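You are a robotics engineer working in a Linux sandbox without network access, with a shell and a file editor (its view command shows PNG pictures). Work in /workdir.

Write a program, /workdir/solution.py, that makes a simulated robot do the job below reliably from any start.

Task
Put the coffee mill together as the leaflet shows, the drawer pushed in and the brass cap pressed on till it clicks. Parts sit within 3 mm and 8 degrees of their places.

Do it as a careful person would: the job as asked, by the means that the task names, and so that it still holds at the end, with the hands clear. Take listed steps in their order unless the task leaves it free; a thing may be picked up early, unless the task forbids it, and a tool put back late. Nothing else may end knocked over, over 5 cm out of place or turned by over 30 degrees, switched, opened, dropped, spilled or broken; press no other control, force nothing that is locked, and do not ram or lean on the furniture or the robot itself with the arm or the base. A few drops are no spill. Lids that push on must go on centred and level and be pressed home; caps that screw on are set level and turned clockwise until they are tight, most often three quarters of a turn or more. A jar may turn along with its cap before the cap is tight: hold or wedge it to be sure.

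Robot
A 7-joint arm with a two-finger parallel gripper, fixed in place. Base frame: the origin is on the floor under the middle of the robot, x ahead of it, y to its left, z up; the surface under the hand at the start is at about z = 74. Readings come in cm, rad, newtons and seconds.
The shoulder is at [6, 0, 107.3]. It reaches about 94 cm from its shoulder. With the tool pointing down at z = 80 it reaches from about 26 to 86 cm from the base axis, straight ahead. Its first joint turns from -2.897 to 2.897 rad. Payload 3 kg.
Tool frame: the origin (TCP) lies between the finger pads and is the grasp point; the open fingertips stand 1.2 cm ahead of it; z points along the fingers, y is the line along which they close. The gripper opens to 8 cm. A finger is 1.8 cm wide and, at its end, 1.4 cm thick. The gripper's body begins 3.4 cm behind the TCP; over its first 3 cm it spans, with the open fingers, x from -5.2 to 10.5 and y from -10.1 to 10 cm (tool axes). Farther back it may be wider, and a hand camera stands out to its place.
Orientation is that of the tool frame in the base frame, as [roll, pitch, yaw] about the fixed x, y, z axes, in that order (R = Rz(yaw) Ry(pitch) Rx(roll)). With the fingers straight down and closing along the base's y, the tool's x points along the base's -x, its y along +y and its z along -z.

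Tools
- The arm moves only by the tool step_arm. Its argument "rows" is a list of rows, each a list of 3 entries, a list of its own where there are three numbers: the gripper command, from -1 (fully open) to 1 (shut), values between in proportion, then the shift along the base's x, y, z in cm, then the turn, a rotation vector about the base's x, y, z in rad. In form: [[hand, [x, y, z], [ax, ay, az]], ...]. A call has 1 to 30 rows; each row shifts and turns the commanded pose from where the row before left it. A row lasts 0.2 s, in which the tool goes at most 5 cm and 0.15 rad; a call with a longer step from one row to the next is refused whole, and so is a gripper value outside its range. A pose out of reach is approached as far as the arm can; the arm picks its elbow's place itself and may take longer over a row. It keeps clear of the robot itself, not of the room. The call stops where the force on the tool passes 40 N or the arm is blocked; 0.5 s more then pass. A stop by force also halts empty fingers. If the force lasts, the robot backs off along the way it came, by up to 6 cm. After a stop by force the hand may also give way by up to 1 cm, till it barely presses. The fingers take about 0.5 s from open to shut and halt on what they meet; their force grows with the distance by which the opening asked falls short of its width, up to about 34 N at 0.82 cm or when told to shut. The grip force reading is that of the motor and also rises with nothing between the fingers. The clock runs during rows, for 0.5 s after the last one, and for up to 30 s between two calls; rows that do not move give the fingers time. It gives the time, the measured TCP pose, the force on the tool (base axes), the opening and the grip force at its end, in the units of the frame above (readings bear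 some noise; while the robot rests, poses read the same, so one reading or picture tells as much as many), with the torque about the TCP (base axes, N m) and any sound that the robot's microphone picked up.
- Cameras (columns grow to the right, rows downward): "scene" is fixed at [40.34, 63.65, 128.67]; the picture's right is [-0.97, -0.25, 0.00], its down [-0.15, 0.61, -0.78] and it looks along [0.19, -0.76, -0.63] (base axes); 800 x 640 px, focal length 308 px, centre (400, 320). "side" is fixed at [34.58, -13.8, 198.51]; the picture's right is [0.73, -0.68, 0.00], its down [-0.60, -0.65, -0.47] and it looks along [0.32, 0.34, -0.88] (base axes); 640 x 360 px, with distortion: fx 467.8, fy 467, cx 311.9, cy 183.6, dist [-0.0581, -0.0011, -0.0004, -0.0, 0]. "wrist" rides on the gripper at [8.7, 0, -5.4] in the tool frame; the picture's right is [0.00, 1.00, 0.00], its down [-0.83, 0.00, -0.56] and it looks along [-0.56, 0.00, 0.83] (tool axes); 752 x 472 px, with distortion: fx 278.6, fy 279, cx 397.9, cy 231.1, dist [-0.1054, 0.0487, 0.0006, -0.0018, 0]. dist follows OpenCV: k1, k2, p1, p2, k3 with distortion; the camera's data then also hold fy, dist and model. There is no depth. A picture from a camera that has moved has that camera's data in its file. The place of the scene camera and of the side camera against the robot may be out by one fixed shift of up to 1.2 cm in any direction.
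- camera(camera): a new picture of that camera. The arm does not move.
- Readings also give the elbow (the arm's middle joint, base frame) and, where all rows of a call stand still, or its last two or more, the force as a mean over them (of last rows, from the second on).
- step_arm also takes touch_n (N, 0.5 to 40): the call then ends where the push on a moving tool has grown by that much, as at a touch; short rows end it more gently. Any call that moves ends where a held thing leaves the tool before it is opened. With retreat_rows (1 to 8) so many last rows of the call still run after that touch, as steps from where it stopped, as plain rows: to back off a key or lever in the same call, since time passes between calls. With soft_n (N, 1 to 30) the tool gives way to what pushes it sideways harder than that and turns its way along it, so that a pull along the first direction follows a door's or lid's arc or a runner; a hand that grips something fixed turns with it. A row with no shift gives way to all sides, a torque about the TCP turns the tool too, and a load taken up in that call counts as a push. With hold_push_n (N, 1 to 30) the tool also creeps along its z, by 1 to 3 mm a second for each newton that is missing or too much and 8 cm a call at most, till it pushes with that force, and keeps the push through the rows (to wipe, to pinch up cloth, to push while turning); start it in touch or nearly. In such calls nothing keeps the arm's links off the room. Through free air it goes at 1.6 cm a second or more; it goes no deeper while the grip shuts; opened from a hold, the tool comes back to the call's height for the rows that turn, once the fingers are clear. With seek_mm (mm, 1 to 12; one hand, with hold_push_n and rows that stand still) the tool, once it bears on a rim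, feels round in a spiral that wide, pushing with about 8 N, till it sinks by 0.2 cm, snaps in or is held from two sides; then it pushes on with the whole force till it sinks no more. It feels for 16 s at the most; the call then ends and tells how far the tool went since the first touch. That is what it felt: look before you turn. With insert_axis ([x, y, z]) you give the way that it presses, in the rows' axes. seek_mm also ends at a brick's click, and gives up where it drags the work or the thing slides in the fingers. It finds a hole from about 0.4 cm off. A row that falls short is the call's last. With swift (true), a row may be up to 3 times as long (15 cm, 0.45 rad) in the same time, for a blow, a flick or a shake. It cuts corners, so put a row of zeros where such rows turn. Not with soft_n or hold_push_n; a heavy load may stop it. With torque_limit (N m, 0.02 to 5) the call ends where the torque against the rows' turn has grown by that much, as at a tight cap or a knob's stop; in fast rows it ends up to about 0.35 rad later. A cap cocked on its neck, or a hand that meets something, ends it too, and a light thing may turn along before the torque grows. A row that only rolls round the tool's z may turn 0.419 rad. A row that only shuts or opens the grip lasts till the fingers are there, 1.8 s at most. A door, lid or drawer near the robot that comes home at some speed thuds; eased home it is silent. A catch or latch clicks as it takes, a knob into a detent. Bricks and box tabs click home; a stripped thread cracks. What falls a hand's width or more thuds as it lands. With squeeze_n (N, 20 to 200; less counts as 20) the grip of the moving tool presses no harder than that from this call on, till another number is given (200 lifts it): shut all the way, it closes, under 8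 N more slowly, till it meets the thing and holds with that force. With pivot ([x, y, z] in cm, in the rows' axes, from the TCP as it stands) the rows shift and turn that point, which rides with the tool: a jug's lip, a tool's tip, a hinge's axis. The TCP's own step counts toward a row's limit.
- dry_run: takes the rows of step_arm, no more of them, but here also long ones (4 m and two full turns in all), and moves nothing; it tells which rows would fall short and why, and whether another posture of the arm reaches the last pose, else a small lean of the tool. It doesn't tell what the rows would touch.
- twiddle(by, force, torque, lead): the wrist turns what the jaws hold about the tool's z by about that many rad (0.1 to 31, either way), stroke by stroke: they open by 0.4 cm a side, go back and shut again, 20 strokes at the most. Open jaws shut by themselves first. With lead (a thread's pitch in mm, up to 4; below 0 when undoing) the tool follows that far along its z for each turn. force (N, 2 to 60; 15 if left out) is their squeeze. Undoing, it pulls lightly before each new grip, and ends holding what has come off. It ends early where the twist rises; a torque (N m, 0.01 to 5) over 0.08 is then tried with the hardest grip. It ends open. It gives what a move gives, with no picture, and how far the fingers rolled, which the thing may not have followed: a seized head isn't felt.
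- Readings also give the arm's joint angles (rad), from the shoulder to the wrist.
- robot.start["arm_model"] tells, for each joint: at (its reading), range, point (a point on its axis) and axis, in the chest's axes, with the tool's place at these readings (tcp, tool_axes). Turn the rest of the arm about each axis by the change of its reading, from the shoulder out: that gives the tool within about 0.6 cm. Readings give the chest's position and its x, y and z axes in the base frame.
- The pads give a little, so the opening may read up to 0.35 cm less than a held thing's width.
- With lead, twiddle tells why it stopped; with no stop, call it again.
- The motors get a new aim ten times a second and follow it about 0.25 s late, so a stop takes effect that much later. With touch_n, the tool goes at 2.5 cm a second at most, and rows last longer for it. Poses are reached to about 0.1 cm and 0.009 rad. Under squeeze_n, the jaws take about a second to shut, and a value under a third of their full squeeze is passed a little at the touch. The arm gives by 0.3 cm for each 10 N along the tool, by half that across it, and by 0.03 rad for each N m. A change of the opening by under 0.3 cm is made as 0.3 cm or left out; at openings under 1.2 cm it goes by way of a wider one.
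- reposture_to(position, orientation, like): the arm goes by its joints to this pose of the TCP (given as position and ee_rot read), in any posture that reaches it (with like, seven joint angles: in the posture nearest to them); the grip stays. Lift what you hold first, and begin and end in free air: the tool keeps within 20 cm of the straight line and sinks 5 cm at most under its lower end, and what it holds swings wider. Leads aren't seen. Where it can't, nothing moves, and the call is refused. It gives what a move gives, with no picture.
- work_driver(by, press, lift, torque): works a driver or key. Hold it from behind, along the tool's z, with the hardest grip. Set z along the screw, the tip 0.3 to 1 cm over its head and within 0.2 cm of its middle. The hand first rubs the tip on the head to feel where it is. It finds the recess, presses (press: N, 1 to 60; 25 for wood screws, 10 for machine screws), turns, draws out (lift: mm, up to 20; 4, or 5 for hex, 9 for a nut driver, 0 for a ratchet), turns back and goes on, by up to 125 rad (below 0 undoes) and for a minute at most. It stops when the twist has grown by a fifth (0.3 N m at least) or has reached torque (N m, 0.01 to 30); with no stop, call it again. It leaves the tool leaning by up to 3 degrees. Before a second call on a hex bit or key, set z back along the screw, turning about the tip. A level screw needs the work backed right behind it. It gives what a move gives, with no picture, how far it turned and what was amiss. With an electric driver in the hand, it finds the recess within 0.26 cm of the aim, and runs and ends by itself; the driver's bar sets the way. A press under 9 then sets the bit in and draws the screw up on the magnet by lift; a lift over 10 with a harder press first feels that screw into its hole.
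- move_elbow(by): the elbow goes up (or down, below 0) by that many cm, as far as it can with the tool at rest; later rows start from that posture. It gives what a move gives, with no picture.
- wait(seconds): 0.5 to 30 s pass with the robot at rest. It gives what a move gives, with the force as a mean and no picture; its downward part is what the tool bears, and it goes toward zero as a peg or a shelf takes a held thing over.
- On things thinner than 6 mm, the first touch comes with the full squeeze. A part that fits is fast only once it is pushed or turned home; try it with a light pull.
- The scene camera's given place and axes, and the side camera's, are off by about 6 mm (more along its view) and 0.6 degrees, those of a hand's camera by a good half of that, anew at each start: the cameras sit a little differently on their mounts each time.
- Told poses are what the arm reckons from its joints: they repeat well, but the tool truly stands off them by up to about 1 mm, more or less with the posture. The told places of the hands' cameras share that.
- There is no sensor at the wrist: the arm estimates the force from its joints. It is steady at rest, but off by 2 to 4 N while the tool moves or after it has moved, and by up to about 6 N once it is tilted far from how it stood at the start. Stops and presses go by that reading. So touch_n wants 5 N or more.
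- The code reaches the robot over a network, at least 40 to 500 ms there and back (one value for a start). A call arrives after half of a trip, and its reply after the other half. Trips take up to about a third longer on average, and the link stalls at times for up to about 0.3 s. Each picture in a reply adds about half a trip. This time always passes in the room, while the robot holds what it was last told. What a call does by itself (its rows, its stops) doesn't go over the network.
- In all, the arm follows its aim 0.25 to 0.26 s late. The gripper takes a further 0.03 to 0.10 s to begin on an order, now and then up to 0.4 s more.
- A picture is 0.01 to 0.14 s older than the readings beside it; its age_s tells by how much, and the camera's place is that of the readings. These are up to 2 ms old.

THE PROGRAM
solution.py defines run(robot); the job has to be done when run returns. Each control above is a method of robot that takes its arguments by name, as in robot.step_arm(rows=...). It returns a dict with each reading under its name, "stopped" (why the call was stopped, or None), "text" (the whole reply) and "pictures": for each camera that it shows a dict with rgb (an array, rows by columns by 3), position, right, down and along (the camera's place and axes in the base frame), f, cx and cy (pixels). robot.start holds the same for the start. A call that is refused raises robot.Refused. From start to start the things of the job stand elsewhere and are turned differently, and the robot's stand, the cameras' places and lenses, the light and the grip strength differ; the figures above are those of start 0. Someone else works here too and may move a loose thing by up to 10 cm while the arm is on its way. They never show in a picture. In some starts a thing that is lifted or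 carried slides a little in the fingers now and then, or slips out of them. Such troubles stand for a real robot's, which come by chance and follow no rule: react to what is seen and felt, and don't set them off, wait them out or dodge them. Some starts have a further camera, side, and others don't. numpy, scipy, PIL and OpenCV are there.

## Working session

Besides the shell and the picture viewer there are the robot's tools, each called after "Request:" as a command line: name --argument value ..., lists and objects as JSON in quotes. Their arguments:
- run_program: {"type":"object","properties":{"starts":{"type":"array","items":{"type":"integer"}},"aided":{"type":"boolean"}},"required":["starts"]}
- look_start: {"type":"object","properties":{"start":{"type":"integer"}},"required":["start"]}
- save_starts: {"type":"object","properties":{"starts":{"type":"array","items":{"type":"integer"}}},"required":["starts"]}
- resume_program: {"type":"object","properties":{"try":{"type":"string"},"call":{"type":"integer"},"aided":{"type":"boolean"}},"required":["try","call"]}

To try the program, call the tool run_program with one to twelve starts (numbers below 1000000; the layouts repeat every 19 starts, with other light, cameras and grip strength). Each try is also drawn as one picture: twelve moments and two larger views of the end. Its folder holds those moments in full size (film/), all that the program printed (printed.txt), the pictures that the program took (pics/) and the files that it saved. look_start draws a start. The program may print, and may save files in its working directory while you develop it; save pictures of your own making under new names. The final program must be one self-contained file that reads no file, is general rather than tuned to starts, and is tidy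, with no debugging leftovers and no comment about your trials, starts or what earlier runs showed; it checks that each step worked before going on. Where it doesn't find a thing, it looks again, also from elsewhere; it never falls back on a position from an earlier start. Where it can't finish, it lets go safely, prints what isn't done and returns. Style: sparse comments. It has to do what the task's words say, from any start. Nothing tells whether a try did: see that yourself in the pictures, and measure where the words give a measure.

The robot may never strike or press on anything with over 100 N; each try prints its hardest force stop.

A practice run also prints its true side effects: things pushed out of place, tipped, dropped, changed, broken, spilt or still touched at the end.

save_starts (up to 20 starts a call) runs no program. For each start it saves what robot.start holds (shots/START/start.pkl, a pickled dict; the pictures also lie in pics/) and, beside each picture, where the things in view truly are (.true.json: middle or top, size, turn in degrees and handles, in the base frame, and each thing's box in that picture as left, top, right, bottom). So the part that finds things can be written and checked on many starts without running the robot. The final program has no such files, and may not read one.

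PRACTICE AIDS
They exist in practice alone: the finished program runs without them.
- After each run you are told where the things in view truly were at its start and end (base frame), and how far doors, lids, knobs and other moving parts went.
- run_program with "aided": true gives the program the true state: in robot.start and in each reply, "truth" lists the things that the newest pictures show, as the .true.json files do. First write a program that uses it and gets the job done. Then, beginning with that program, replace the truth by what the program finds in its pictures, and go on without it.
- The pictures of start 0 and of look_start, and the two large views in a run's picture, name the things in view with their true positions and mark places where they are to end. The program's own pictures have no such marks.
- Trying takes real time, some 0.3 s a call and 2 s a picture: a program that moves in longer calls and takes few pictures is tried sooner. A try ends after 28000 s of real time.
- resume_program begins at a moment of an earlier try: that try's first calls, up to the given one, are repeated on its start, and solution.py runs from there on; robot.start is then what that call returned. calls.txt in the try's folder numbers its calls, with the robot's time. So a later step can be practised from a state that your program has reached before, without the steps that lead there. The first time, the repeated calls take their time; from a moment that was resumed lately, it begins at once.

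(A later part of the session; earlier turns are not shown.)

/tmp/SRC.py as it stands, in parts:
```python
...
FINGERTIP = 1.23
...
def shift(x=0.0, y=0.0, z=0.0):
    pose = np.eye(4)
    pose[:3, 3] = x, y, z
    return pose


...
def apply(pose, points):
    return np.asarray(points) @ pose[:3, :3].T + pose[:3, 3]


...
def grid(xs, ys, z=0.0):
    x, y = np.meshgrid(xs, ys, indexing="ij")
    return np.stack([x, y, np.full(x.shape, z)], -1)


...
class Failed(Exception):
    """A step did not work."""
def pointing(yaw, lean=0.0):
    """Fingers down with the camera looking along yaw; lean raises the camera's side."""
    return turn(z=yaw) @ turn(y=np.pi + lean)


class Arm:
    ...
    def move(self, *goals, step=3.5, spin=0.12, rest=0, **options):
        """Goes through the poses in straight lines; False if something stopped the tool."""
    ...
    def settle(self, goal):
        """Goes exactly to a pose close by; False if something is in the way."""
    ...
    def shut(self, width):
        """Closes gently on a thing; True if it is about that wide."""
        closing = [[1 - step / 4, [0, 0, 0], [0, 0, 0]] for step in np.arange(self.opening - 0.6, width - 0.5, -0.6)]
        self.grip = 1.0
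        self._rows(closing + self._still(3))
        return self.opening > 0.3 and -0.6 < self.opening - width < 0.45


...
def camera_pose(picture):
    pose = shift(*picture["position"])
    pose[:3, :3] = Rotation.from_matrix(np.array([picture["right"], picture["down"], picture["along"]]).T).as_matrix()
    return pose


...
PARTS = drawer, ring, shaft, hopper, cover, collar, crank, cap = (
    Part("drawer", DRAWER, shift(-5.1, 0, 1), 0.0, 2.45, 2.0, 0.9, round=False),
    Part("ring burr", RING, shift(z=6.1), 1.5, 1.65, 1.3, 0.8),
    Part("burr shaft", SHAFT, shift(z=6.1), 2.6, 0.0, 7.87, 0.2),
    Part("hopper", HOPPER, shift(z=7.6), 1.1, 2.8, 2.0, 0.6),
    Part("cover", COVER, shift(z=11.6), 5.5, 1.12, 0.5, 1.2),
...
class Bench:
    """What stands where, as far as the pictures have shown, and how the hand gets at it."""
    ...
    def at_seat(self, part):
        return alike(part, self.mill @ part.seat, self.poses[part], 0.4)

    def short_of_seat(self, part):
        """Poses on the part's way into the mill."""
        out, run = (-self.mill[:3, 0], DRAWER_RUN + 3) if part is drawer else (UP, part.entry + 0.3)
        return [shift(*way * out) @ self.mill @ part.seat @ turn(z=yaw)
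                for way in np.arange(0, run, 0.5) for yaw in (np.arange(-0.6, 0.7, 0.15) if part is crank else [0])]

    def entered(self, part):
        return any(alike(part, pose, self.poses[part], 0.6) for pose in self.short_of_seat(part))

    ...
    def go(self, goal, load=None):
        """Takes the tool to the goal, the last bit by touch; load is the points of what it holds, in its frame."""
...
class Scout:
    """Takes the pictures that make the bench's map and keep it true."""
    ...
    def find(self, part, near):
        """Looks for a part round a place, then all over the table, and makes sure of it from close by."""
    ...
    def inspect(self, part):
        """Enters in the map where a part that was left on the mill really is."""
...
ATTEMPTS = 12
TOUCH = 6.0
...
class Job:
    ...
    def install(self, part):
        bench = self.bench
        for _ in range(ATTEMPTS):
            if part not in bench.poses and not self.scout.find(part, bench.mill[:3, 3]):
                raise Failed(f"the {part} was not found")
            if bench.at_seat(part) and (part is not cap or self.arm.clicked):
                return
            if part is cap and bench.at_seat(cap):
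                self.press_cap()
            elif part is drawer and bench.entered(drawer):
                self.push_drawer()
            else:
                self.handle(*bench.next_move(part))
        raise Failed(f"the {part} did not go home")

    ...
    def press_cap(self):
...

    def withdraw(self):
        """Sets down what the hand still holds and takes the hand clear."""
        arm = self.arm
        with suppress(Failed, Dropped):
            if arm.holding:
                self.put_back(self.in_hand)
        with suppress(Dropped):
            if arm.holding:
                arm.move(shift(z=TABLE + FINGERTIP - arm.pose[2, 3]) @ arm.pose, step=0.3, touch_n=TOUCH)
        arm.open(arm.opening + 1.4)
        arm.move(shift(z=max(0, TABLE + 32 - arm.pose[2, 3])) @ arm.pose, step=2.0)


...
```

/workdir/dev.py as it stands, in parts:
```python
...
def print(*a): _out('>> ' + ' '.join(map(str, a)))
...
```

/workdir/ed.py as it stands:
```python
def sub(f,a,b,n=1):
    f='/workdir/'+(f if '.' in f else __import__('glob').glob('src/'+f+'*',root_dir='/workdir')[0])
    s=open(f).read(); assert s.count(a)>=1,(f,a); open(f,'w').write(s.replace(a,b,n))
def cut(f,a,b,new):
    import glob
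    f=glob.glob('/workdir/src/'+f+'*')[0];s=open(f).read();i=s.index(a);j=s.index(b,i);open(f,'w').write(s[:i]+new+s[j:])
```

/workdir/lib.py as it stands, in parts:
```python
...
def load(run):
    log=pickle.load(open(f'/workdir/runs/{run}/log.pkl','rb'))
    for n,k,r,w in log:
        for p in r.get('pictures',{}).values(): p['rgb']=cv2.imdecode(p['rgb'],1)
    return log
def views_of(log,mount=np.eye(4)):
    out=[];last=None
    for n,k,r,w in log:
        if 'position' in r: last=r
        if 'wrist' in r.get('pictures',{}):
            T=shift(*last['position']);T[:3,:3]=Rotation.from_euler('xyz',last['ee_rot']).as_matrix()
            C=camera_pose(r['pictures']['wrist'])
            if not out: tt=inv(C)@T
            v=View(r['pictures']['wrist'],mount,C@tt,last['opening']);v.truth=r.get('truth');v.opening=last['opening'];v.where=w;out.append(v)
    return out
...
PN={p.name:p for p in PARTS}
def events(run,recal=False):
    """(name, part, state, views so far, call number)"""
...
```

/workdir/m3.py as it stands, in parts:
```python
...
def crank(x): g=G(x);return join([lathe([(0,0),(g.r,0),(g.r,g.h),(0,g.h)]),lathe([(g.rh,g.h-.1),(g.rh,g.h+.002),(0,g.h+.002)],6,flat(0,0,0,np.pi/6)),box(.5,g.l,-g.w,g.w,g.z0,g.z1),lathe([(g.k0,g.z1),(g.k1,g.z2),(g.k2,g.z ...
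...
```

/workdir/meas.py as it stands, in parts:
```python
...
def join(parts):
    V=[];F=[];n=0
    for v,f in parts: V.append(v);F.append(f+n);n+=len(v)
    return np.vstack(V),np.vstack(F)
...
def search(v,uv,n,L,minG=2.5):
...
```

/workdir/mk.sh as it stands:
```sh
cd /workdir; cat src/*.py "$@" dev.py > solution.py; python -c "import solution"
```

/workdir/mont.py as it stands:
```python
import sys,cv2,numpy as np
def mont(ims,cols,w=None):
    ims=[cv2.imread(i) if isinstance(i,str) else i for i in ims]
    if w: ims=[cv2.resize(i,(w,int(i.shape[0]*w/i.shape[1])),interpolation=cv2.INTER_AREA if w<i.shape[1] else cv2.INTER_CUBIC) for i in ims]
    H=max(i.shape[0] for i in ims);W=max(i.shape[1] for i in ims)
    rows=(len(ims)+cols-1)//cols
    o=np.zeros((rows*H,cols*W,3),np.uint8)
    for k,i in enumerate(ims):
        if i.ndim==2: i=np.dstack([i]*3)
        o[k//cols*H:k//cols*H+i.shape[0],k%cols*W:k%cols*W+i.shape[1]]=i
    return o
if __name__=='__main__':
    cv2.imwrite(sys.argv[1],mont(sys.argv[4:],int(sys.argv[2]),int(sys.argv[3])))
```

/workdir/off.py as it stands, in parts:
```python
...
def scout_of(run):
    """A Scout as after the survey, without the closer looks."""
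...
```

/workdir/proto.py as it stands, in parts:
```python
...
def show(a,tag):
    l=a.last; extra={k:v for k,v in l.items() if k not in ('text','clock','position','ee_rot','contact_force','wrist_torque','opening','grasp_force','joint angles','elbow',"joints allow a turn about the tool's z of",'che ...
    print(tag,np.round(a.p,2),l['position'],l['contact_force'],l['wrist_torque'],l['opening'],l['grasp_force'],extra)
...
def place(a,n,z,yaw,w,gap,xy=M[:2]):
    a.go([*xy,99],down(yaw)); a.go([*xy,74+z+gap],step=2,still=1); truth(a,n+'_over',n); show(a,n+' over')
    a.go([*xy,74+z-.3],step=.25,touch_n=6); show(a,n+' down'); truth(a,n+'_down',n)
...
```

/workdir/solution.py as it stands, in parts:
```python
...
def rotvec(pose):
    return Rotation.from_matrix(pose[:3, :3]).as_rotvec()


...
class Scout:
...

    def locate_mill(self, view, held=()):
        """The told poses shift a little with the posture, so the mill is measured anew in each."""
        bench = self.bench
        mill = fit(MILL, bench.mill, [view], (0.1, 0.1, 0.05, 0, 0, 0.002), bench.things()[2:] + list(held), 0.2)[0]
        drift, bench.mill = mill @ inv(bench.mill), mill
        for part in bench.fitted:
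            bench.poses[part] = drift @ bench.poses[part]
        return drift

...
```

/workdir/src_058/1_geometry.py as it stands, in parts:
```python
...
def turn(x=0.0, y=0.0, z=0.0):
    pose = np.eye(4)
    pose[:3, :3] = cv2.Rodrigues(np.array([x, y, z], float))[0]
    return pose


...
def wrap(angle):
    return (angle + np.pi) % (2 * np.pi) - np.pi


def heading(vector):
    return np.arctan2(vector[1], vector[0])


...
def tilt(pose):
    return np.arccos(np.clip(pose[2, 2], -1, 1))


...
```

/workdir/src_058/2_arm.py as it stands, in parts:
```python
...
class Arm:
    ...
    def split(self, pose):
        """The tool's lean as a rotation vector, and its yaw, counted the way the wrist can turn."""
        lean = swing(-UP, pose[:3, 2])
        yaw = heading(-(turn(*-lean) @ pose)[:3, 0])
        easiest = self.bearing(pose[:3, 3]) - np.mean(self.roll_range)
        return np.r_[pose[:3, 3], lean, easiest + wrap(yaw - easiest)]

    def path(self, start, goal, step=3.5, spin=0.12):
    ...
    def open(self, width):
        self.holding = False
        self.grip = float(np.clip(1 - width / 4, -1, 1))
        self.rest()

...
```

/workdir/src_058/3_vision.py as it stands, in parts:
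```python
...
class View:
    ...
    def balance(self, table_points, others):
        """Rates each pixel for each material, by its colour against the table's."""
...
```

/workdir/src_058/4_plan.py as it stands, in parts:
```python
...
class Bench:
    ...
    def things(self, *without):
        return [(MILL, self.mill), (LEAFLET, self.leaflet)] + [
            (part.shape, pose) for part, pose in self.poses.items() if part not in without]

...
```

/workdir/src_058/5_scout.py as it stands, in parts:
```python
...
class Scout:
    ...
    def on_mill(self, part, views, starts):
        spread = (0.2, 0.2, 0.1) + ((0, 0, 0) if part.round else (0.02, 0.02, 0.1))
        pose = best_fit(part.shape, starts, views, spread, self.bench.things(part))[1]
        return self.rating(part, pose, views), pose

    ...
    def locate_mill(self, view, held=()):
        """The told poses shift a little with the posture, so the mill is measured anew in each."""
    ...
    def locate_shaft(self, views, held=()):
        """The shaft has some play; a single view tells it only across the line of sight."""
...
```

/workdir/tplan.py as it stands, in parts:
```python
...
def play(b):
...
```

```bash
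cd /workdir; cat > t29.py <<'E'
import sys,re,glob
for pat in sys.argv[1:]:
  for d in sorted(glob.glob(f'/workdir/runs/{pat}*')):
    try: L=open(d+'/trace.txt').read().split('\n')
    except: continue
    out=[]
    for i,l in enumerate(L):
        m=re.match(r'#(\d+)-(\d+) inspect\((.*?)\)',l)
        if not m or m[3]=='drawer': continue
        s=m[3].split()[-1][:3]
        for k in L[i-2:i]:
            r=re.search(r'(on_mill|locate_shaft).* rel \[(\S+) (\S+)',k)
            if r: s+=(' ' if r[1]=='on_mill' else '/s')+'%d,%d'%(round(float(r[2])*100),round(float(r[3])*100))
        out.append(s)
    print(d.split('/')[-1][:3],d.split('start')[-1],' | '.join(out))
E
python t29.py 032 040 027; sh mk.sh
```

```text
032 1003 bur 5,1 | sha -2,-4 | hop 4,2/s-2,-6 | cov -1,6/s-5,7 | col 4,0/s-1,0 | cra -2,5/s6,-5 | cap 2,-1 | cap 7,3
032 1010 bur 0,-2 | sha -1,8 | hop 3,-6/s0,7 | cov -2,3/s1,5 | col 0,4/s-2,5 | cra 2,1/s2,-7 | cap 8,-19 | cap 5,-22
032 1011 bur 2,-1 | sha 0,5 | hop 6,7/s-5,7 | cov 0,0/s-5,2 | col -1,-1/s1,4 | cra -11,1/s4,11 | cap -7,10 | cap 3,16
032 1012 bur -4,-4 | sha -2,10 | hop 0,-4 | cov 4,8/s2,8 | col -2,4/s1,6 | cra -3,4/s4,5 | cap 0,7 | cap 5,-1
032 1013 bur 6,1 | sha -1,14 | hop -7,3/s-1,12 | cov -5,-4/s-2,-7 | col 2,-3/s0,-5 | cra -5,-1/s4,2 | cap 8,-7 | cap 8,-5
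032 1014 bur 5,-2 | sha -6,-2 | hop 1,5/s-5,-1 | cov -3,-4/s-5,-1 | col 9,0/s7,2 | cra -2,-4/s-3,-3 | cap -9,-9 | cap 0,-4
032 1015 bur 1,6 | sha -4,-3 | hop 2,-3/s-2,-4 | cov 2,-4/s-2,-4 | col 2,-1/s-2,-2 | cra -1,-2/s1,-2 | cap -7,0 | cap 2,4
032 1016 bur -3,1 | sha 9,5 | hop 3,0/s5,5 | cov 2,7/s6,5 | col 9,-1/s7,4 | cra 0,1/s3,-6 | cap 7,-9 | cap 6,-12
032 1017 bur 5,4 | sha 2,4 | hop 2,3/s3,3 | cov -3,4/s1,6 | col 5,2/s-2,4 | cra 7,-1/s3,-12 | cra 2,2/s1,-6 | cap -1,-3 | cap 9,-9
032 1018 bur -2,7 | sha 6,-1 | hop -3,-8/s9,2 | cov -7,0/s-9,3 | col -5,-3/s-4,3 | cra 6,1/s1,-4 | cap -1,-6 | cap 3,-6
040 1011 bur 4,-5 | sha 9,0 | hop -3,0/s10,-1 | cov 6,-3/s19,-5 | col 3,0/s7,-3 | cra 1,4/s5,-3 | cap 7,1 | cap 15,-8
040 1013 bur -2,5 | sha -1,-7 | hop 4,-10/s-4,-7 | cov -1,-3/s-4,-7 | col 4,0/s-1,-1 | cra 9,2/s3,-8
040 1015 bur -6,-5 | sha -5,-9 | hop -6,1/s-2,-8 | cov 0,-6/s-4,-6 | col -1,-5/s-4,-5 | cra 1,-2/s-1,-4 | cap 4,4 | cap 1,5
040 1016 bur 1,-7 | sha 4,-3 | hop 14,-4/s4,-3 | cov 0,1/s2,2 | col 0,-6/s5,-4 | cra 1,6/s7,-3 | cap 13,-5 | cap 7,-8
040 1018 bur 2,5 | sha -7,-1 | hop 0,-7/s-5,-1 | cov -6,0/s-6,-1 | col -5,-1/s-6,-3 | cra 6,2/s3,-7 | cap -1,-4 | cap 4,-2
040 2007 bur 3,4 | sha -10,0 | hop 2,7/s-10,4 | cov -1,-7/s0,-6 | col -2,4 | cra 5,-6/s-2,-5 | cap -1,-8 | cap -3,2
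027 11 bur 3,9
027 13 bur 1,2 | sha 1,-3 | hop -10,0/s-1,2 | cov 7,2/s5,4 | col 0,-2/s4,1 | cra 8,-1/s-3,-14 | cap -3,-14 | cap 7,-17
027 16 bur 2,-5 | sha 4,-3 | hop 3,-5/s8,-8 | cov 8,-1/s3,-2 | col 0,2/s3,0
027 2 bur 5,-5 | sha 8,-9 | hop 10,3/s9,-9 | cov 0,1/s1,-2 | col -2,0/s-3,2 | cra 3,-6/s-1,-8 | cap 3,-9 | cap 0,-11
027 5 bur -5,3 | sha -6,4 | hop 4,-3/s-4,4 | cov -5,6/s-1,6 | col 1,1/s-4,6 | cra 0,0/s0,1 | cap 4,8 | cap 4,3
027 7 bur 5,-7
```

Request:
run_program --starts '[4012,4016]' --aided true

```text
start 4012: the program ran to its end; ended at 585 s after 304 calls; force stops 0; side effects: none; picture: runs/060_start4012/film.png
truly, at the start (base frame, cm): mill drawer middle [54.9, 4.9, 76.0], turned -6.0 degrees; ring burr middle [45.4, -27.2, 75.3], turned 9.0 degrees; burr shaft middle [57.4, -11.0, 79.5], turned -65.0 degrees; brass hopper middle [38.5, -39.2, 76.3], turned 179.0 degrees; copper cover middle [71.7, -28.6, 75.0], turned -59.0 degrees; black collar middle [65.7, -39.6, 74.6], turned 2.0 degrees; crank middle [54.8, -58.5, 75.5], turned 47.0 degrees; brass cap middle [45.0, -40.0, 74.9], turned 100.0 degrees
truly, at the end (base frame, cm): mill drawer middle [59.5, -24.0, 77.0], turned -90.0 degrees; ring burr middle [61.5, -24.0, 81.4], turned 6.0 degrees; burr shaft middle [61.6, -24.0, 85.6], turned -90.0 degrees; brass hopper middle [61.5, -24.0, 83.9], turned -180.0 degrees; copper cover middle [61.6, -24.0, 86.6], turned -23.0 degrees; black collar middle [61.6, -24.0, 88.3], turned -4.0 degrees; crank middle [61.6, -27.6, 90.2], turned -90.0 degrees; brass cap middle [61.6, -24.1, 91.0], turned 101.0 degrees; leaflet middle [88.0, -21.7, 87.3], turned -90.0 degrees
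drawer | ring burr | burr shaft | hopper | cover | collar | crank | cap | coffee mill is put together. | cpu 62

start 4016: the program ran to its end; ended at 612 s after 307 calls; force stops 0; side effects: none; picture: runs/060_start4016/film.png
truly, at the start (base frame, cm): mill drawer middle [74.4, 7.0, 76.0], turned 72.0 degrees; ring burr middle [79.0, -11.3, 75.3], turned -123.0 degrees; burr shaft middle [53.6, -1.5, 79.5], turned -107.0 degrees; brass hopper middle [55.8, -37.5, 76.3], turned 16.0 degrees; copper cover middle [39.4, -14.4, 75.0], turned -169.0 degrees; black collar middle [53.3, -51.8, 74.6], turned 171.0 degrees; crank middle [51.8, -26.7, 75.5], turned -155.0 degrees; brass cap middle [65.5, -39.2, 74.9], turned 117.0 degrees
truly, at the end (base frame, cm): mill drawer middle [59.5, -14.0, 77.0], turned -90.0 degrees; ring burr middle [61.5, -14.0, 81.4], turned -123.0 degrees; burr shaft middle [61.5, -14.1, 85.6], turned -89.0 degrees; brass hopper middle [61.4, -14.0, 83.9], turned 15.0 degrees; copper cover middle [61.5, -14.1, 86.6], turned -168.0 degrees; black collar middle [61.5, -14.1, 88.3], turned 177.0 degrees; crank middle [61.5, -17.8, 90.2], turned -89.0 degrees; brass cap middle [61.5, -14.2, 91.0], turned 116.0 degrees; leaflet middle [94.8, -16.6, 87.3], turned -87.0 degrees
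drawer | ring burr | burr shaft | hopper | cover | collar | crank | cap | coffee mill is put together. | cpu 62
```

```bash
cd /workdir; cp solution_058.py solution.py; python t29.py 060; cat > t30.py <<'E'
from lib import *
log=pickle.load(open(f'runs/{sys.argv[1]}/log.pkl','rb'));a=int(sys.argv[2]);i=0
for n,k,r,w in log[1:]:
    if n!='note': i+=1
    if i<a: continue
    if n=='note':
        if k[0] in('pick','follow'): print('      ',k[0],k[2]['held'][:3,3],rotvec(k[2]['held']))
        if k[0]=='locate_mill': print('       mill',k[2]['mill'][:3,3])
        st=k[2];continue
    if n=='camera': print(i,w[8:50],' '.join('%s %.1f,%.1f,%.1f/%d'%(t['name'].split()[-1],*t['centre'],t['tilt']) for t in r['truth'] if t['name'] in('burr shaft','copper cover','crank','brass cap') and t['centre'][2]>84))
    else: print(i,r['position'],r['ee_rot'],r['contact_force'],r['opening'],w.replace('_rows<','')[:30])
E
python t30.py 060_start4016 228
```

```text
060 4012 bur 2,-6 | sha -9,-12 | hop 8,-1/s-8,-13 | cov -2,-12/s-6,-12 | col -3,-10/s-4,-12 | cra -1,2/s-1,-1 | cap 4,-8 | cap 6,-6
060 4016 bur 0,3 | sha -10,-3 | hop -9,0/s-11,0 | cov -5,4/s-6,2 | col -1,-4/s-5,-1 | cra 1,-9/s-11,-9 | cap 1,-19 | cap 0,-24
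228 [54.99, -25.14, 83.36] [3.14, 0.003, -2.695] [0.5, 0.2, 0.5] 3.63 rest<open<pick<g<handle<instal
229 look<pick<g<handle<install<assemble<g shaft 61.4,-14.0,85.6/0 cover 61.5,-14.0,86.6/0
230 [54.96, -25.12, 75.32] [3.14, -0.001, -2.702] [0.3, -0.1, -0.1] 3.63 move<pick<g<handle<install<ass
231 pick<g<handle<install<assemble<g shaft 61.4,-14.0,85.6/0 cover 61.5,-14.0,86.6/0
232 [54.95, -25.13, 75.44] [3.14, -0.002, -2.693] [-0.2, -0.2, 0.0] 3.63 move<settle<pick<g<handle<inst
233 [55.01, -25.2, 75.46] [-3.138, 0.0, -2.698] [0.2, -0.1, -0.7] 3.63 move<settle<pick<g<handle<inst
234 [54.88, -25.17, 75.37] [-3.138, 0.0, -2.698] [0.8, -0.3, -0.1] 3.63 move<settle<pick<g<handle<inst
235 [54.88, -25.17, 75.36] [-3.138, 0.0, -2.698] [0.7, -0.3, -0.1] 1.92 shut<pick<g<handle<install<ass
       pick [-0.05   0.005  1.296] [ 3.138 -0.002  0.   ]
236 [54.82, -25.17, 76.86] [-3.138, 0.0, -2.698] [-0.9, -1.1, 1.0] 1.92 move<carry<stack<handle<instal
237 [61.58, -14.03, 94.58] [3.138, 0.002, -1.573] [0.7, 0.5, 0.3] 1.92 move<travel<go<carry<stack<han
238 [61.44, -14.12, 93.63] [-3.135, 0.002, -1.574] [0.4, -0.8, 0.0] 1.92 move<go<carry<stack<handle<ins
239 [61.46, -14.12, 93.63] [-3.135, 0.002, -1.574] [0.6, -0.2, -0.2] 1.92 rest<aim<stack<handle<install<
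240 look<follow<g<aim<stack<handle<install<ass shaft 61.4,-14.0,85.6/0 cover 61.5,-14.0,86.6/0 crank 61.5,-17.5,93.8/0
       follow [-0.044 -0.002  1.319] [ 3.138 -0.011  0.001]
       mill [ 61.509 -14.007  74.002]
241 [61.51, -14.13, 92.66] [-3.141, -0.004, -1.574] [-0.4, 0.5, 0.8] 1.92 move<settle<insert<g<stack<han
242 [61.46, -14.02, 92.78] [-3.135, 0.0, -1.58] [-0.7, 0.9, -0.6] 1.92 move<settle<insert<g<stack<han
243 [61.36, -14.08, 92.74] [-3.136, 0.0, -1.579] [-0.9, 1.2, -1.0] 1.92 move<settle<insert<g<stack<han
244 [61.43, -14.12, 91.28] [-3.136, 0.0, -1.579] [0.8, -0.9, -0.3] 1.92 move<insert<g<stack<handle<ins
245 look<follow<g<insert<g<stack<handle<instal shaft 61.4,-14.0,85.6/0 cover 61.5,-14.0,86.6/0 crank 61.4,-17.5,91.4/0
       follow [-0.044 -0.002  1.319] [ 3.138 -0.011  0.001]
246 [61.51, -13.98, 91.29] [-3.136, -0.004, -0.977] [0.9, 0.1, 3.7] 1.92 move<turn_crank<engage_crank<g
247 [61.44, -14.08, 90.36] [-3.138, 0.002, -2.178] [-0.5, -1.0, 4.7] 1.92 move<turn_crank<engage_crank<g
248 [61.48, -14.04, 90.28] [-3.138, -0.003, -1.981] [-1.2, -0.7, 3.8] 1.92 move<turn_crank<engage_crank<g
249 [61.43, -14.09, 90.27] [-3.14, 0.002, -1.377] [-1.8, 0.4, 6.0] 1.92 move<turn_crank<engage_crank<g
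250 [61.51, -14.06, 90.27] [-3.138, 0.004, -1.581] [-0.6, 0.1, 4.8] 1.92 move<turn_crank<engage_crank<g
251 [61.49, -14.04, 90.27] [-3.14, 0.004, -1.581] [0.8, 0.4, -0.7] 3.32 rest<open<release<stack<handle
252 [61.5, -14.07, 94.11] [-3.14, 0.004, -1.581] [0.1, 0.7, 0.5] 3.32 move<release<stack<handle<inst
253 [61.51, -14.02, 94.0] [-3.14, 0.004, -1.581] [0.1, 0.5, 0.3] 3.32 move<travel<go<look_from<exami
254 [61.51, -13.96, 94.03] [-3.135, -0.004, -1.578] [0.3, 0.1, -0.6] 8.0 rest<open<look_from<examine_mi
255 look<look_from<examine_mill<inspect<g<stac shaft 61.4,-14.0,85.6/1 cover 61.4,-14.0,86.6/0 crank 61.4,-17.7,90.2/5
       mill [ 61.509 -13.994  74.004]
256 [61.51, -13.97, 94.02] [-3.138, 0.004, -2.363] [-0.5, 0.0, -0.4] 8.0 move<travel<go<look_from<exami
257 [61.51, -13.99, 95.93] [3.14, -0.002, 3.128] [-0.3, -0.7, -0.5] 8.0 move<travel<go<look_from<exami
258 [61.52, -13.99, 95.94] [3.14, -0.001, 3.129] [-0.3, -0.8, -0.2] 8.0 rest<open<look_from<examine_mi
259 look<look_from<examine_mill<inspect<g<stac shaft 61.4,-14.0,85.6/1 cover 61.4,-14.0,86.6/0 crank 61.4,-17.7,90.2/5
       mill [ 61.503 -14.02   73.981]
260 [63.7, -27.56, 89.05] [3.091, -0.059, 2.306] [0.0, -0.3, 0.9] 8.0 move<travel<go<pick<g<handle<i
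261 [65.32, -39.19, 83.59] [3.138, -0.138, 1.588] [0.3, 0.9, 1.0] 8.0 move<travel<go<pick<g<handle<i
262 [65.33, -39.21, 83.49] [3.14, -0.138, 1.588] [0.2, 0.7, 0.4] 3.44 rest<open<pick<g<handle<instal
263 look<pick<g<handle<install<assemble<g shaft 61.4,-14.0,85.6/1 cover 61.4,-14.0,86.6/0 crank 61.4,-17.7,90.2/5
264 [65.5, -39.22, 75.52] [-3.14, -0.145, 1.589] [-0.3, 1.1, 0.6] 3.44 move<pick<g<handle<install<ass
265 pick<g<handle<install<assemble<g shaft 61.4,-14.0,85.6/1 cover 61.4,-14.0,86.6/0 crank 61.4,-17.7,90.2/5
266 [65.49, -39.18, 75.52] [3.14, -0.138, 1.59] [-0.8, 1.4, 0.6] 3.44 move<settle<pick<g<handle<inst
267 [65.47, -39.09, 75.62] [3.138, -0.138, 1.59] [-0.8, 1.8, -0.2] 3.44 move<settle<pick<g<handle<inst
268 [65.5, -39.22, 75.51] [-3.138, -0.145, 1.588] [-0.4, 0.9, -1.8] 3.44 move<settle<pick<g<handle<inst
269 [65.46, -39.22, 75.51] [-3.138, -0.143, 1.588] [-0.7, 0.6, -0.4] 1.67 shut<pick<g<handle<install<ass
       pick [-0.168  0.005  1.486] [ 3.13  -0.002  0.224]
270 [65.47, -39.19, 77.08] [-3.138, -0.143, 1.588] [-0.8, 0.5, -0.2] 1.67 move<carry<stack<handle<instal
271 [63.52, -26.99, 90.35] [-3.129, -0.142, 1.576] [-1.0, 1.5, 1.3] 1.67 move<travel<go<carry<stack<han
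272 [61.46, -14.09, 95.82] [3.14, -0.138, 1.569] [0.3, 0.1, 0.6] 1.67 move<travel<go<carry<stack<han
273 [61.55, -14.09, 93.71] [-3.138, -0.145, 1.568] [0.2, -0.8, 0.2] 1.67 move<go<carry<stack<handle<ins
274 [61.54, -14.1, 93.73] [-3.138, -0.145, 1.568] [0.4, -0.8, 0.1] 1.67 rest<aim<stack<handle<install<
275 look<follow<g<aim<stack<handle<install<ass shaft 61.4,-14.0,85.6/1 cover 61.4,-14.0,86.6/0 crank 61.4,-17.7,90.2/5 cap 61.5,-14.1,93.1/0
       follow [-0.168  0.005  1.486] [ 3.13  -0.002  0.224]
       mill [ 61.489 -14.007  73.995]
276 [61.42, -14.18, 92.9] [-3.138, -0.145, 1.568] [-0.3, 0.1, 0.2] 1.67 move<settle<insert<g<stack<han
277 [61.35, -14.11, 92.9] [-3.138, -0.145, 1.568] [-0.3, 0.0, 0.1] 1.67 move<settle<insert<g<stack<han
278 [61.44, -14.2, 92.92] [-3.138, -0.147, 1.568] [-0.6, 0.3, -0.2] 1.67 move<settle<insert<g<stack<han
279 [61.53, -14.15, 91.77] [3.14, -0.14, 1.569] [0.0, 0.4, 1.4] 1.67 move<insert<g<stack<handle<ins
280 look<follow<g<insert<g<stack<handle<instal shaft 61.5,-14.0,85.6/1 cover 61.5,-14.0,86.6/0 crank 61.5,-17.7,90.2/5 cap 61.5,-14.2,91.1/0
       follow [-0.168  0.005  1.486] [ 3.13  -0.002  0.224]
281 [61.52, -14.15, 91.77] [3.14, -0.14, 1.569] [-0.1, 0.3, 0.3] 3.07 rest<open<release<stack<handle
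282 [61.49, -14.18, 95.73] [3.14, -0.14, 1.569] [0.1, -0.2, 0.5] 3.07 move<release<stack<handle<inst
283 [61.51, -13.95, 95.01] [-3.14, 0.003, 1.574] [-1.0, -0.2, 1.0] 3.07 move<travel<go<look_from<exami
284 [61.39, -14.04, 93.95] [-3.14, 0.001, 1.574] [-1.7, 1.0, 0.9] 3.07 move<go<look_from<examine_mill
285 [61.4, -14.04, 93.98] [-3.14, 0.001, 1.574] [-1.6, 1.0, 0.8] 7.97 rest<open<look_from<examine_mi
286 look<look_from<examine_mill<inspect<g<stac shaft 61.5,-14.0,85.6/1 cover 61.5,-14.0,86.6/0 crank 61.5,-17.7,90.2/6 cap 61.5,-14.2,91.1/1
       mill [ 61.507 -13.997  73.99 ]
287 [61.56, -14.07, 93.97] [-3.138, 0.002, 2.356] [-0.3, 0.7, 0.9] 7.97 move<travel<go<look_from<exami
288 [61.49, -13.95, 95.01] [-3.141, -0.005, -3.138] [0.1, -0.3, 0.4] 7.97 move<travel<go<look_from<exami
289 [61.48, -13.96, 95.01] [-3.141, -0.005, -3.14] [0.2, -0.5, 0.5] 7.97 rest<open<look_from<examine_mi
290 look<look_from<examine_mill<inspect<g<stac shaft 61.5,-14.0,85.6/1 cover 61.5,-14.0,86.6/0 crank 61.5,-17.7,90.2/6 cap 61.5,-14.2,91.1/1
       mill [ 61.528 -14.003  73.995]
291 [61.52, -14.23, 94.75] [3.136, 0.002, -3.14] [0.2, 0.5, 0.4] 7.97 move<travel<go<press_cap<g<ins
292 [61.52, -14.22, 94.75] [3.136, 0.002, -3.14] [0.1, 0.4, 0.6] 0.0 rest<open<press_cap<g<install<
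293 [61.52, -14.16, 93.7] [-3.138, 0.0, 3.141] [-1.3, -0.2, 0.1] 0.0 move<settle<press_cap<g<instal
294 [61.52, -14.16, 93.71] [-3.138, 0.0, 3.141] [-1.4, -0.5, 0.2] 0.0 move<settle<press_cap<g<instal
295 [61.63, -14.23, 93.61] [3.136, 0.001, -3.133] [-1.3, 0.0, -0.2] 0.0 move<settle<press_cap<g<instal
296 [61.61, -14.25, 93.2] [3.137, 0.002, -3.136] [-1.3, 0.6, 2.0] 0.0 move<press_cap<g<install<assem
297 [61.51, -14.23, 95.22] [-3.142, -0.005, 3.138] [-0.3, -0.6, 1.1] 0.0 move<press_cap<g<install<assem
298 [61.52, -14.21, 95.24] [-3.142, -0.005, 3.14] [-0.6, -0.6, 1.0] 8.0 rest<open<press_cap<g<install<
299 [61.47, -13.97, 94.99] [-3.14, 0.007, 3.14] [0.5, -0.6, 0.7] 8.0 move<travel<go<look_from<exami
300 [61.48, -13.97, 95.0] [-3.14, 0.007, 3.14] [0.4, -0.5, 0.5] 8.0 rest<open<look_from<examine_mi
301 look<look_from<examine_mill<inspect<g<pres shaft 61.5,-14.1,85.6/2 cover 61.5,-14.1,86.6/0 crank 61.5,-17.8,90.2/6 cap 61.5,-14.2,91.0/2
       mill [ 61.514 -14.003  73.992]
302 [61.53, -13.98, 94.05] [-3.134, 0.0, -2.349] [-0.3, 0.9, 1.3] 8.0 move<travel<go<look_from<exami
303 [61.5, -14.01, 93.95] [3.14, 0.0, -1.574] [-0.9, 1.1, 0.4] 8.0 move<travel<go<look_from<exami
304 [61.5, -14.0, 93.96] [3.14, 0.0, -1.576] [-1.0, 1.2, 0.5] 8.0 rest<open<look_from<examine_mi
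305 look<look_from<examine_mill<inspect<g<pres shaft 61.5,-14.1,85.6/2 cover 61.5,-14.1,86.6/0 crank 61.5,-17.8,90.2/6 cap 61.5,-14.2,91.0/2
       mill [ 61.537 -14.006  74.003]
306 [61.5, -14.0, 93.96] [3.14, 0.0, -1.576] [-1.1, 1.2, 0.5] 8.0 rest<open<withdraw
307 [61.48, -13.94, 105.99] [3.14, -0.002, -1.576] [-0.8, 1.5, -0.2] 8.0 move<withdraw
```

```bash
cd /workdir; python - <<'E'
from ed import sub
sub('6','''        for _ in range(ATTEMPTS):
            if part not in bench.poses and not self.scout.find(part, bench.mill[:3, 3]):
                raise Failed(f"the {part} was not found")
            if bench.at_seat(part) and (part is not cap or self.arm.clicked):
                return
            if part is cap and bench.at_seat(cap):
                self.press_cap()
            elif part is drawer and bench.entered(drawer):
''','''        for allowance in np.linspace(0.08, 0.3, ATTEMPTS):
            if part not in bench.poses and not self.scout.find(part, bench.mill[:3, 3]):
                raise Failed(f"the {part} was not found")
            if bench.at_seat(part):
                if part is cap and not self.arm.clicked:
                    self.press_cap()
                elif part is cap and norm(bench.off_axis(cap)) > allowance:
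                    self.straighten_shaft()
                else:
                    return
            elif part is drawer and bench.entered(drawer):
''')
sub('6','''    def withdraw(self):''','''    def straighten_shaft(self):
        """The crank tips the shaft within its play. It is drawn back by the cap, past the middle to allow for that."""
        arm, bench = self.arm, self.bench
        grip = shift(*apply(bench.poses[cap], [0, 0, 0.4 + FINGERTIP])) @ pointing(arm.split(arm.pose)[-1])
        back = shift(*0.15 * bench.mill[:2, 1] - bench.off_axis(cap))
        bench.go(shift(z=2) @ grip)
        arm.open(3.4)
        if arm.settle(grip) and arm.shut(1.8):
            arm.move(back @ grip, step=0.1, touch_n=TOUCH)
        arm.open(3.4)
        arm.move(shift(z=2) @ arm.pose, step=1.0)
        self.scout.inspect(cap)

    def withdraw(self):''')
sub('4','''    def short_of_seat(self, part):''','''    def off_axis(self, part):
        return (self.poses[part] - self.mill)[:2, 3]

    def short_of_seat(self, part):''')
E
cat > mkst.py <<'E'
# builds a test program that resumes with a finished mill and straightens it
from off import *
run=sys.argv[1];sc,V,look,score=scout_of(run);b=sc.bench
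open('solution.py','w').write(open('/tmp/SRC.py').read()+f'''

def run(robot):
    class W:
        Refused = robot.Refused; start = robot.start
        def __getattr__(s, n):
            def f(**k):
                r = getattr(robot, n)(**k)
                if n == "camera": s.t = ' '.join('%s %.1f,%.1f,%.1f/%d/%d'%(t['name'].split()[-1],*t['centre'],t['tilt'],t['yaw']) for t in r['truth'] if t['centre'][2]>83 and t['name']!='leaflet')
                elif k.get("touch_n") == TOUCH or r.get("heard"): print(r["position"], r["contact_force"], r["opening"], r["stopped"], r.get("heard"))
                return r
            return f
    w = W(); arm = Arm(w); arm.clicked = True
    sc = Scout.__new__(Scout); sc.arm = arm; sc.mount = np.array({sc.mount.tolist()})
    sc.to_tool = inv(camera_pose(robot.camera(camera="wrist")["pictures"]["wrist"])) @ arm.pose
    mill = np.array({b.mill.tolist()})
    sc.bare = apply(mill, grid(np.arange(-28, 15, 1.5), np.arange(-44, 44, 1.5)).reshape(-1, 3))
    sc.bench = b = Bench(arm, mill, np.array({b.leaflet.tolist()}), np.zeros((1, 3)))
    b.poses = {{p: mill @ p.seat for p in PARTS}}; b.fitted = list(PARTS[:-1])
    job = Job.__new__(Job); job.arm, job.scout, job.bench = arm, sc, b
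    sc.inspect(cap); print(b.off_axis(cap).round(2), w.t)
    for _ in range(3):
        job.straighten_shaft(); print(b.off_axis(cap).round(2), w.t)
    job.withdraw(); robot.wait(seconds=20)
''')
E
python mkst.py 059_start4012; tail -3 runs/059_start4012/calls.txt
```

```text
330 668.5 s camera
331 670.2 s step_arm
332 672.2 s step_arm
```

Request:
resume_program --try "059_start4012" --call 332 --aided true

```text
start 4012: the program ran to its end; ended at 782 s after 61 calls; force stops 0; side effects: none; picture: runs/061_start4012/film.png
truly, at the start (base frame, cm): mill drawer middle [54.9, 4.9, 76.0], turned -6.0 degrees; ring burr middle [45.4, -27.2, 75.3], turned 9.0 degrees; burr shaft middle [57.4, -11.0, 79.5], turned -65.0 degrees; brass hopper middle [38.5, -39.2, 76.3], turned 179.0 degrees; copper cover middle [71.7, -28.6, 75.0], turned -59.0 degrees; black collar middle [65.7, -39.6, 74.6], turned 2.0 degrees; crank middle [54.8, -58.5, 75.5], turned 47.0 degrees; brass cap middle [45.0, -40.0, 74.9], turned 100.0 degrees
truly, at the end (base frame, cm): mill drawer middle [59.5, -24.0, 77.0], turned -90.0 degrees; ring burr middle [61.5, -23.9, 81.4], turned 9.0 degrees; burr shaft middle [61.5, -23.9, 85.6], turned -89.0 degrees; brass hopper middle [61.5, -24.0, 83.9], turned 178.0 degrees; copper cover middle [61.5, -23.9, 86.6], turned -52.0 degrees; black collar middle [61.5, -23.9, 88.3], turned -1.0 degrees; crank middle [61.5, -27.5, 90.2], turned -90.0 degrees; brass cap middle [61.5, -23.9, 91.0], turned 98.0 degrees; leaflet middle [88.0, -21.7, 87.3], turned -90.0 degrees
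[ 0.04 -0.25] shaft 61.5,-24.2,85.6/1/-89 hopper 61.5,-24.1,83.9/0/178 cover 61.5,-24.2,86.6/0/-52 collar 61.5,-24.2,88.3/2/-1 crank 61.6,-27.8,90.2/5/-89 cap 61.5,-24.3,91.0/1/98
[61.58, -23.95, 91.74] [1.0, -1.7, -1.1] 1.66 None None
[0.09 0.05] shaft 61.6,-23.9,85.6/1/-89 hopper 61.5,-24.0,83.9/0/178 cover 61.6,-24.0,86.6/0/-52 collar 61.6,-24.0,88.3/2/-1 crank 61.6,-27.5,90.2/5/-89 cap 61.6,-24.0,91.0/1/98
[61.53, -23.94, 91.74] [3.2, -1.2, 2.2] 1.66 None None
[-0.02  0.08] shaft 61.5,-23.9,85.6/0/-89 hopper 61.5,-24.0,83.9/0/178 cover 61.5,-23.9,86.6/0/-52 collar 61.5,-23.9,88.3/1/-1 crank 61.5,-27.5,90.2/4/-89 cap 61.5,-23.9,91.0/0/98
[61.52, -23.91, 91.75] [0.7, -0.6, 2.6] 1.66 None None
[0.   0.11] shaft 61.5,-23.9,85.6/0/-89 hopper 61.5,-24.0,83.9/0/178 cover 61.5,-23.9,86.6/0/-52 collar 61.5,-23.9,88.3/1/-1 crank 61.5,-27.5,90.2/4/-90 cap 61.5,-23.9,91.0/0/98
```

```bash
cd /workdir; python - <<'E'
from ed import sub
sub('6','shift(*0.15 * bench.mill[:2, 1]','shift(*0.1 * bench.mill[:2, 1]')
E
sed -i 's/range(3):/range(2):/' mkst.py; python mkst.py 059_start4016
```

```text
(no output)
```

Request:
resume_program --try "059_start4016" --call 307 --aided true

```text
start 4016: the program ran to its end; ended at 696 s after 45 calls; force stops 0; side effects: none; picture: runs/062_start4016/film.png
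truly, at the start (base frame, cm): mill drawer middle [74.4, 7.0, 76.0], turned 72.0 degrees; ring burr middle [79.0, -11.3, 75.3], turned -123.0 degrees; burr shaft middle [53.6, -1.5, 79.5], turned -107.0 degrees; brass hopper middle [55.8, -37.5, 76.3], turned 16.0 degrees; copper cover middle [39.4, -14.4, 75.0], turned -169.0 degrees; black collar middle [53.3, -51.8, 74.6], turned 171.0 degrees; crank middle [51.8, -26.7, 75.5], turned -155.0 degrees; brass cap middle [65.5, -39.2, 74.9], turned 117.0 degrees
truly, at the end (base frame, cm): mill drawer middle [59.5, -14.0, 77.0], turned -90.0 degrees; ring burr middle [61.5, -13.9, 81.4], turned -121.0 degrees; burr shaft middle [61.5, -13.9, 85.6], turned -149.0 degrees; brass hopper middle [61.5, -14.0, 83.9], turned 29.0 degrees; copper cover middle [61.5, -14.0, 86.6], turned -170.0 degrees; black collar middle [61.5, -13.9, 88.3], turned 171.0 degrees; crank middle [61.5, -17.5, 90.2], turned -90.0 degrees; brass cap middle [61.5, -14.0, 91.0], turned 117.0 degrees; leaflet middle [94.8, -16.6, 87.3], turned -87.0 degrees
[ 0.02 -0.14] shaft 61.5,-14.1,85.6/1/-149 hopper 61.5,-14.0,83.9/0/29 cover 61.5,-14.1,86.6/0/-171 collar 61.5,-14.1,88.3/1/172 crank 61.6,-17.7,90.2/5/-89 cap 61.5,-14.2,91.0/1/117
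[61.57, -13.99, 91.76] [-0.2, -1.4, 0.7] 1.71 None None
[-0.06  0.02] shaft 61.5,-13.9,85.6/1/-149 hopper 61.5,-14.0,83.9/0/29 cover 61.5,-14.0,86.6/0/-170 collar 61.5,-13.9,88.3/0/171 crank 61.5,-17.6,90.2/5/-89 cap 61.5,-14.0,91.0/1/117
[61.51, -14.0, 91.69] [-0.6, -0.5, 0.6] 1.71 None None
[-0.02  0.06] shaft 61.5,-13.9,85.6/0/-149 hopper 61.5,-14.0,83.9/0/29 cover 61.5,-14.0,86.6/0/-170 collar 61.5,-13.9,88.3/0/171 crank 61.5,-17.5,90.2/4/-90 cap 61.5,-14.0,91.0/0/117
```

```bash
cd /workdir; python mkst.py 059_start4009
```

```text
(no output)
```

Request:
resume_program --try "059_start4009" --call 489 --aided true

```text
start 4009: the program ran to its end; ended at 994 s after 45 calls; force stops 0; side effects: none; picture: runs/063_start4009/film.png
truly, at the start (base frame, cm): mill drawer middle [40.7, 29.1, 76.0], turned 161.0 degrees; ring burr middle [66.8, 40.8, 75.3], turned 75.0 degrees; burr shaft middle [62.8, 45.7, 79.5], turned -38.0 degrees; brass hopper middle [85.6, 27.4, 76.3], turned -67.0 degrees; copper cover middle [61.4, 13.3, 75.0], turned 5.0 degrees; black collar middle [75.8, 19.5, 74.6], turned 61.0 degrees; crank middle [85.8, 1.8, 75.5], turned -67.0 degrees; brass cap middle [52.2, 19.8, 74.9], turned -28.0 degrees
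truly, at the end (base frame, cm): mill drawer middle [59.0, 32.2, 77.0], turned -45.0 degrees; ring burr middle [60.5, 33.6, 81.4], turned 74.0 degrees; burr shaft middle [60.5, 33.6, 85.6], turned -51.0 degrees; brass hopper middle [60.4, 33.6, 83.9], turned -54.0 degrees; copper cover middle [60.5, 33.6, 86.6], turned 9.0 degrees; black collar middle [60.5, 33.6, 88.3], turned 83.0 degrees; crank middle [62.8, 30.8, 90.2], turned -51.0 degrees; brass cap middle [60.5, 33.6, 91.0], turned -92.0 degrees; leaflet middle [75.8, 57.5, 87.3], turned -34.0 degrees
[ 0.26 -0.07] shaft 60.6,33.6,85.6/1/-45 hopper 60.5,33.6,83.9/0/-55 cover 60.6,33.6,86.6/0/8 collar 60.6,33.6,88.3/1/86 crank 63.2,31.0,90.2/5/-45 cap 60.7,33.5,91.0/1/-87
[60.47, 33.6, 91.78] [4.0, -1.4, 0.9] 1.68 None None
[ 0.07 -0.05] shaft 60.5,33.6,85.6/1/-46 hopper 60.5,33.6,83.9/0/-55 cover 60.5,33.6,86.6/0/8 collar 60.5,33.6,88.3/2/86 crank 63.0,31.0,90.2/5/-46 cap 60.5,33.5,91.0/1/-88
[60.35, 33.54, 91.73] [3.3, 0.2, -0.1] 1.68 None None
[0.07 0.02] shaft 60.5,33.6,85.6/0/-51 hopper 60.4,33.6,83.9/0/-54 cover 60.5,33.6,86.6/0/9 collar 60.5,33.6,88.3/1/83 crank 62.8,30.8,90.2/4/-51 cap 60.5,33.6,91.0/0/-92
```

```bash
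cd /workdir; python - <<'E'
from ed import sub
sub('4','''    def off_axis(self, part):
        return (self.poses[part] - self.mill)[:2, 3]
''','''    def skew(self):
        """How far the cap is off the mill's axis, and by what angle the crank is off its place."""
        return (self.poses[cap] - self.mill)[:2, 3], heading(inv(self.mill @ crank.seat) @ self.poses[crank][:, 0])

    def straight(self, allowance):
        off, angle = self.skew()
        return norm(off) < allowance and abs(angle) < 0.45 * allowance
''')
sub('6','norm(bench.off_axis(cap)) > allowance','not bench.straight(allowance)')
sub('6','''        back = shift(*0.1 * bench.mill[:2, 1] - bench.off_axis(cap))
''','''        off, angle = bench.skew()
''')
sub('6','arm.move(back @ grip, step=0.1, touch_n=TOUCH)','arm.move(shift(*0.1 * bench.mill[:2, 1] - off) @ grip @ turn(z=angle), step=0.1, spin=0.03, touch_n=TOUCH)')
sub('5','''        elif part is not cap:
            self.locate_shaft(views)''','''        elif part is cap:
            drooping = [bench.mill @ crank.seat @ turn(z=yaw) @ turn(y=0.08) for yaw in np.linspace(-0.3, 0.3, 7)]
            bench.poses[crank] = self.on_mill(crank, views, drooping)[1]
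        else:
            self.locate_shaft(views)''')
E
grep -n -A3 "^def heading" src/1_geometry.py
cat > t31.py <<'E'
from lib import *
for run in sys.argv[1:]:
    if not os.path.exists(f'runs/{run}/log.pkl'): continue
    out=[]
    for name,p,st,V,i in events(run):
        if name=='inspect' and p=='cap':
            sc=Scout.__new__(Scout);b=sc.bench=Bench(None,st['mill'],st['leaflet'],np.zeros((1,3)));b.poses={PN[k]:T for k,T in st['poses'].items()};b.fitted=list(PARTS[:-1])
            v=V[-2:];sc.locate_mill(v[0]);v[0].pose=sc.locate_mill(v[1])@v[0].pose
            bare=apply(b.mill, grid(np.arange(-28, 15, 1.5), np.arange(-44, 44, 1.5)).reshape(-1, 3))
            for x in v: x.balance(bare,b.things())
            r,b.poses[crank]=sc.on_mill(crank,v,[b.mill @ crank.seat @ turn(z=yaw) @ turn(y=0.08) for yaw in np.linspace(-0.3, 0.3, 7)])
            t={t['name']:t for t in v[1].truth or []}
            tr=np.degrees(wrap(np.radians(t['crank']['yaw'])-heading((b.mill@crank.seat)[:,0]))) if 'crank' in t else np.nan
            out.append('r%.2f est %.1f true %.1f tilt %.1f'%(r,np.degrees(b.skew()[1]),tr,np.degrees(tilt(b.poses[crank]))))
    print(run,' | '.join(out),flush=True)
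E
python t31.py $(ls runs | grep -E "^(032|040|060)")
```

```text
53:def heading(vector):
54-    return np.arctan2(vector[1], vector[0])
55-
56-
032_start1003 r0.46 est -0.1 true -0.0 tilt 5.0 | r0.45 est 0.2 true 0.1 tilt 4.7
032_start1010 r0.44 est 1.7 true 2.1 tilt 6.1 | r0.41 est 1.4 true 2.2 tilt 6.5
032_start1011 r0.45 est -0.6 true -1.0 tilt 5.0 | r0.42 est -0.7 true -1.0 tilt 6.4
032_start1012 r0.43 est 0.4 true 1.0 tilt 4.7 | r0.42 est 0.7 true 1.0 tilt 5.1
032_start1013 r0.43 est -0.1 true 0.1 tilt 5.4 | r0.46 est 0.2 true 0.1 tilt 5.1
032_start1014 r0.47 est -0.5 true 0.0 tilt 5.1 | r0.43 est -0.7 true 0.0 tilt 4.3
032_start1015 r0.48 est 0.5 true 1.0 tilt 5.4 | r0.47 est 0.9 true 1.0 tilt 4.9
032_start1016 r0.41 est -0.4 true 0.0 tilt 4.2 | r0.42 est 0.3 true 0.0 tilt 4.6
032_start1017 r0.47 est 0.7 true 1.0 tilt 5.1 | r0.45 est 0.7 true 1.0 tilt 5.0
032_start1018 r0.41 est 0.2 true 1.0 tilt 4.6 | r0.42 est 0.4 true 1.1 tilt 4.7
040_start1011 r0.42 est 0.2 true 0.0 tilt 5.0 | r0.44 est 0.1 true 0.0 tilt 5.6bash:  9331 Killed                     python t31.py $(ls runs | grep -E "^(032|040|060)")
```

```bash
cd /workdir; sed -i 's/range(2):/range(5):/; s/b.off_axis(cap).round(2)/b.skew()[0].round(2), np.degrees(b.skew()[1]).round(1), b.straight(0.12)/g' mkst.py; python mkst.py 059_start4009; tail -2 runs/063_start4009/calls.txt; awk 'length>120' src/*.py
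```

```text
533 973.8 s step_arm
534 994.4 s wait
```

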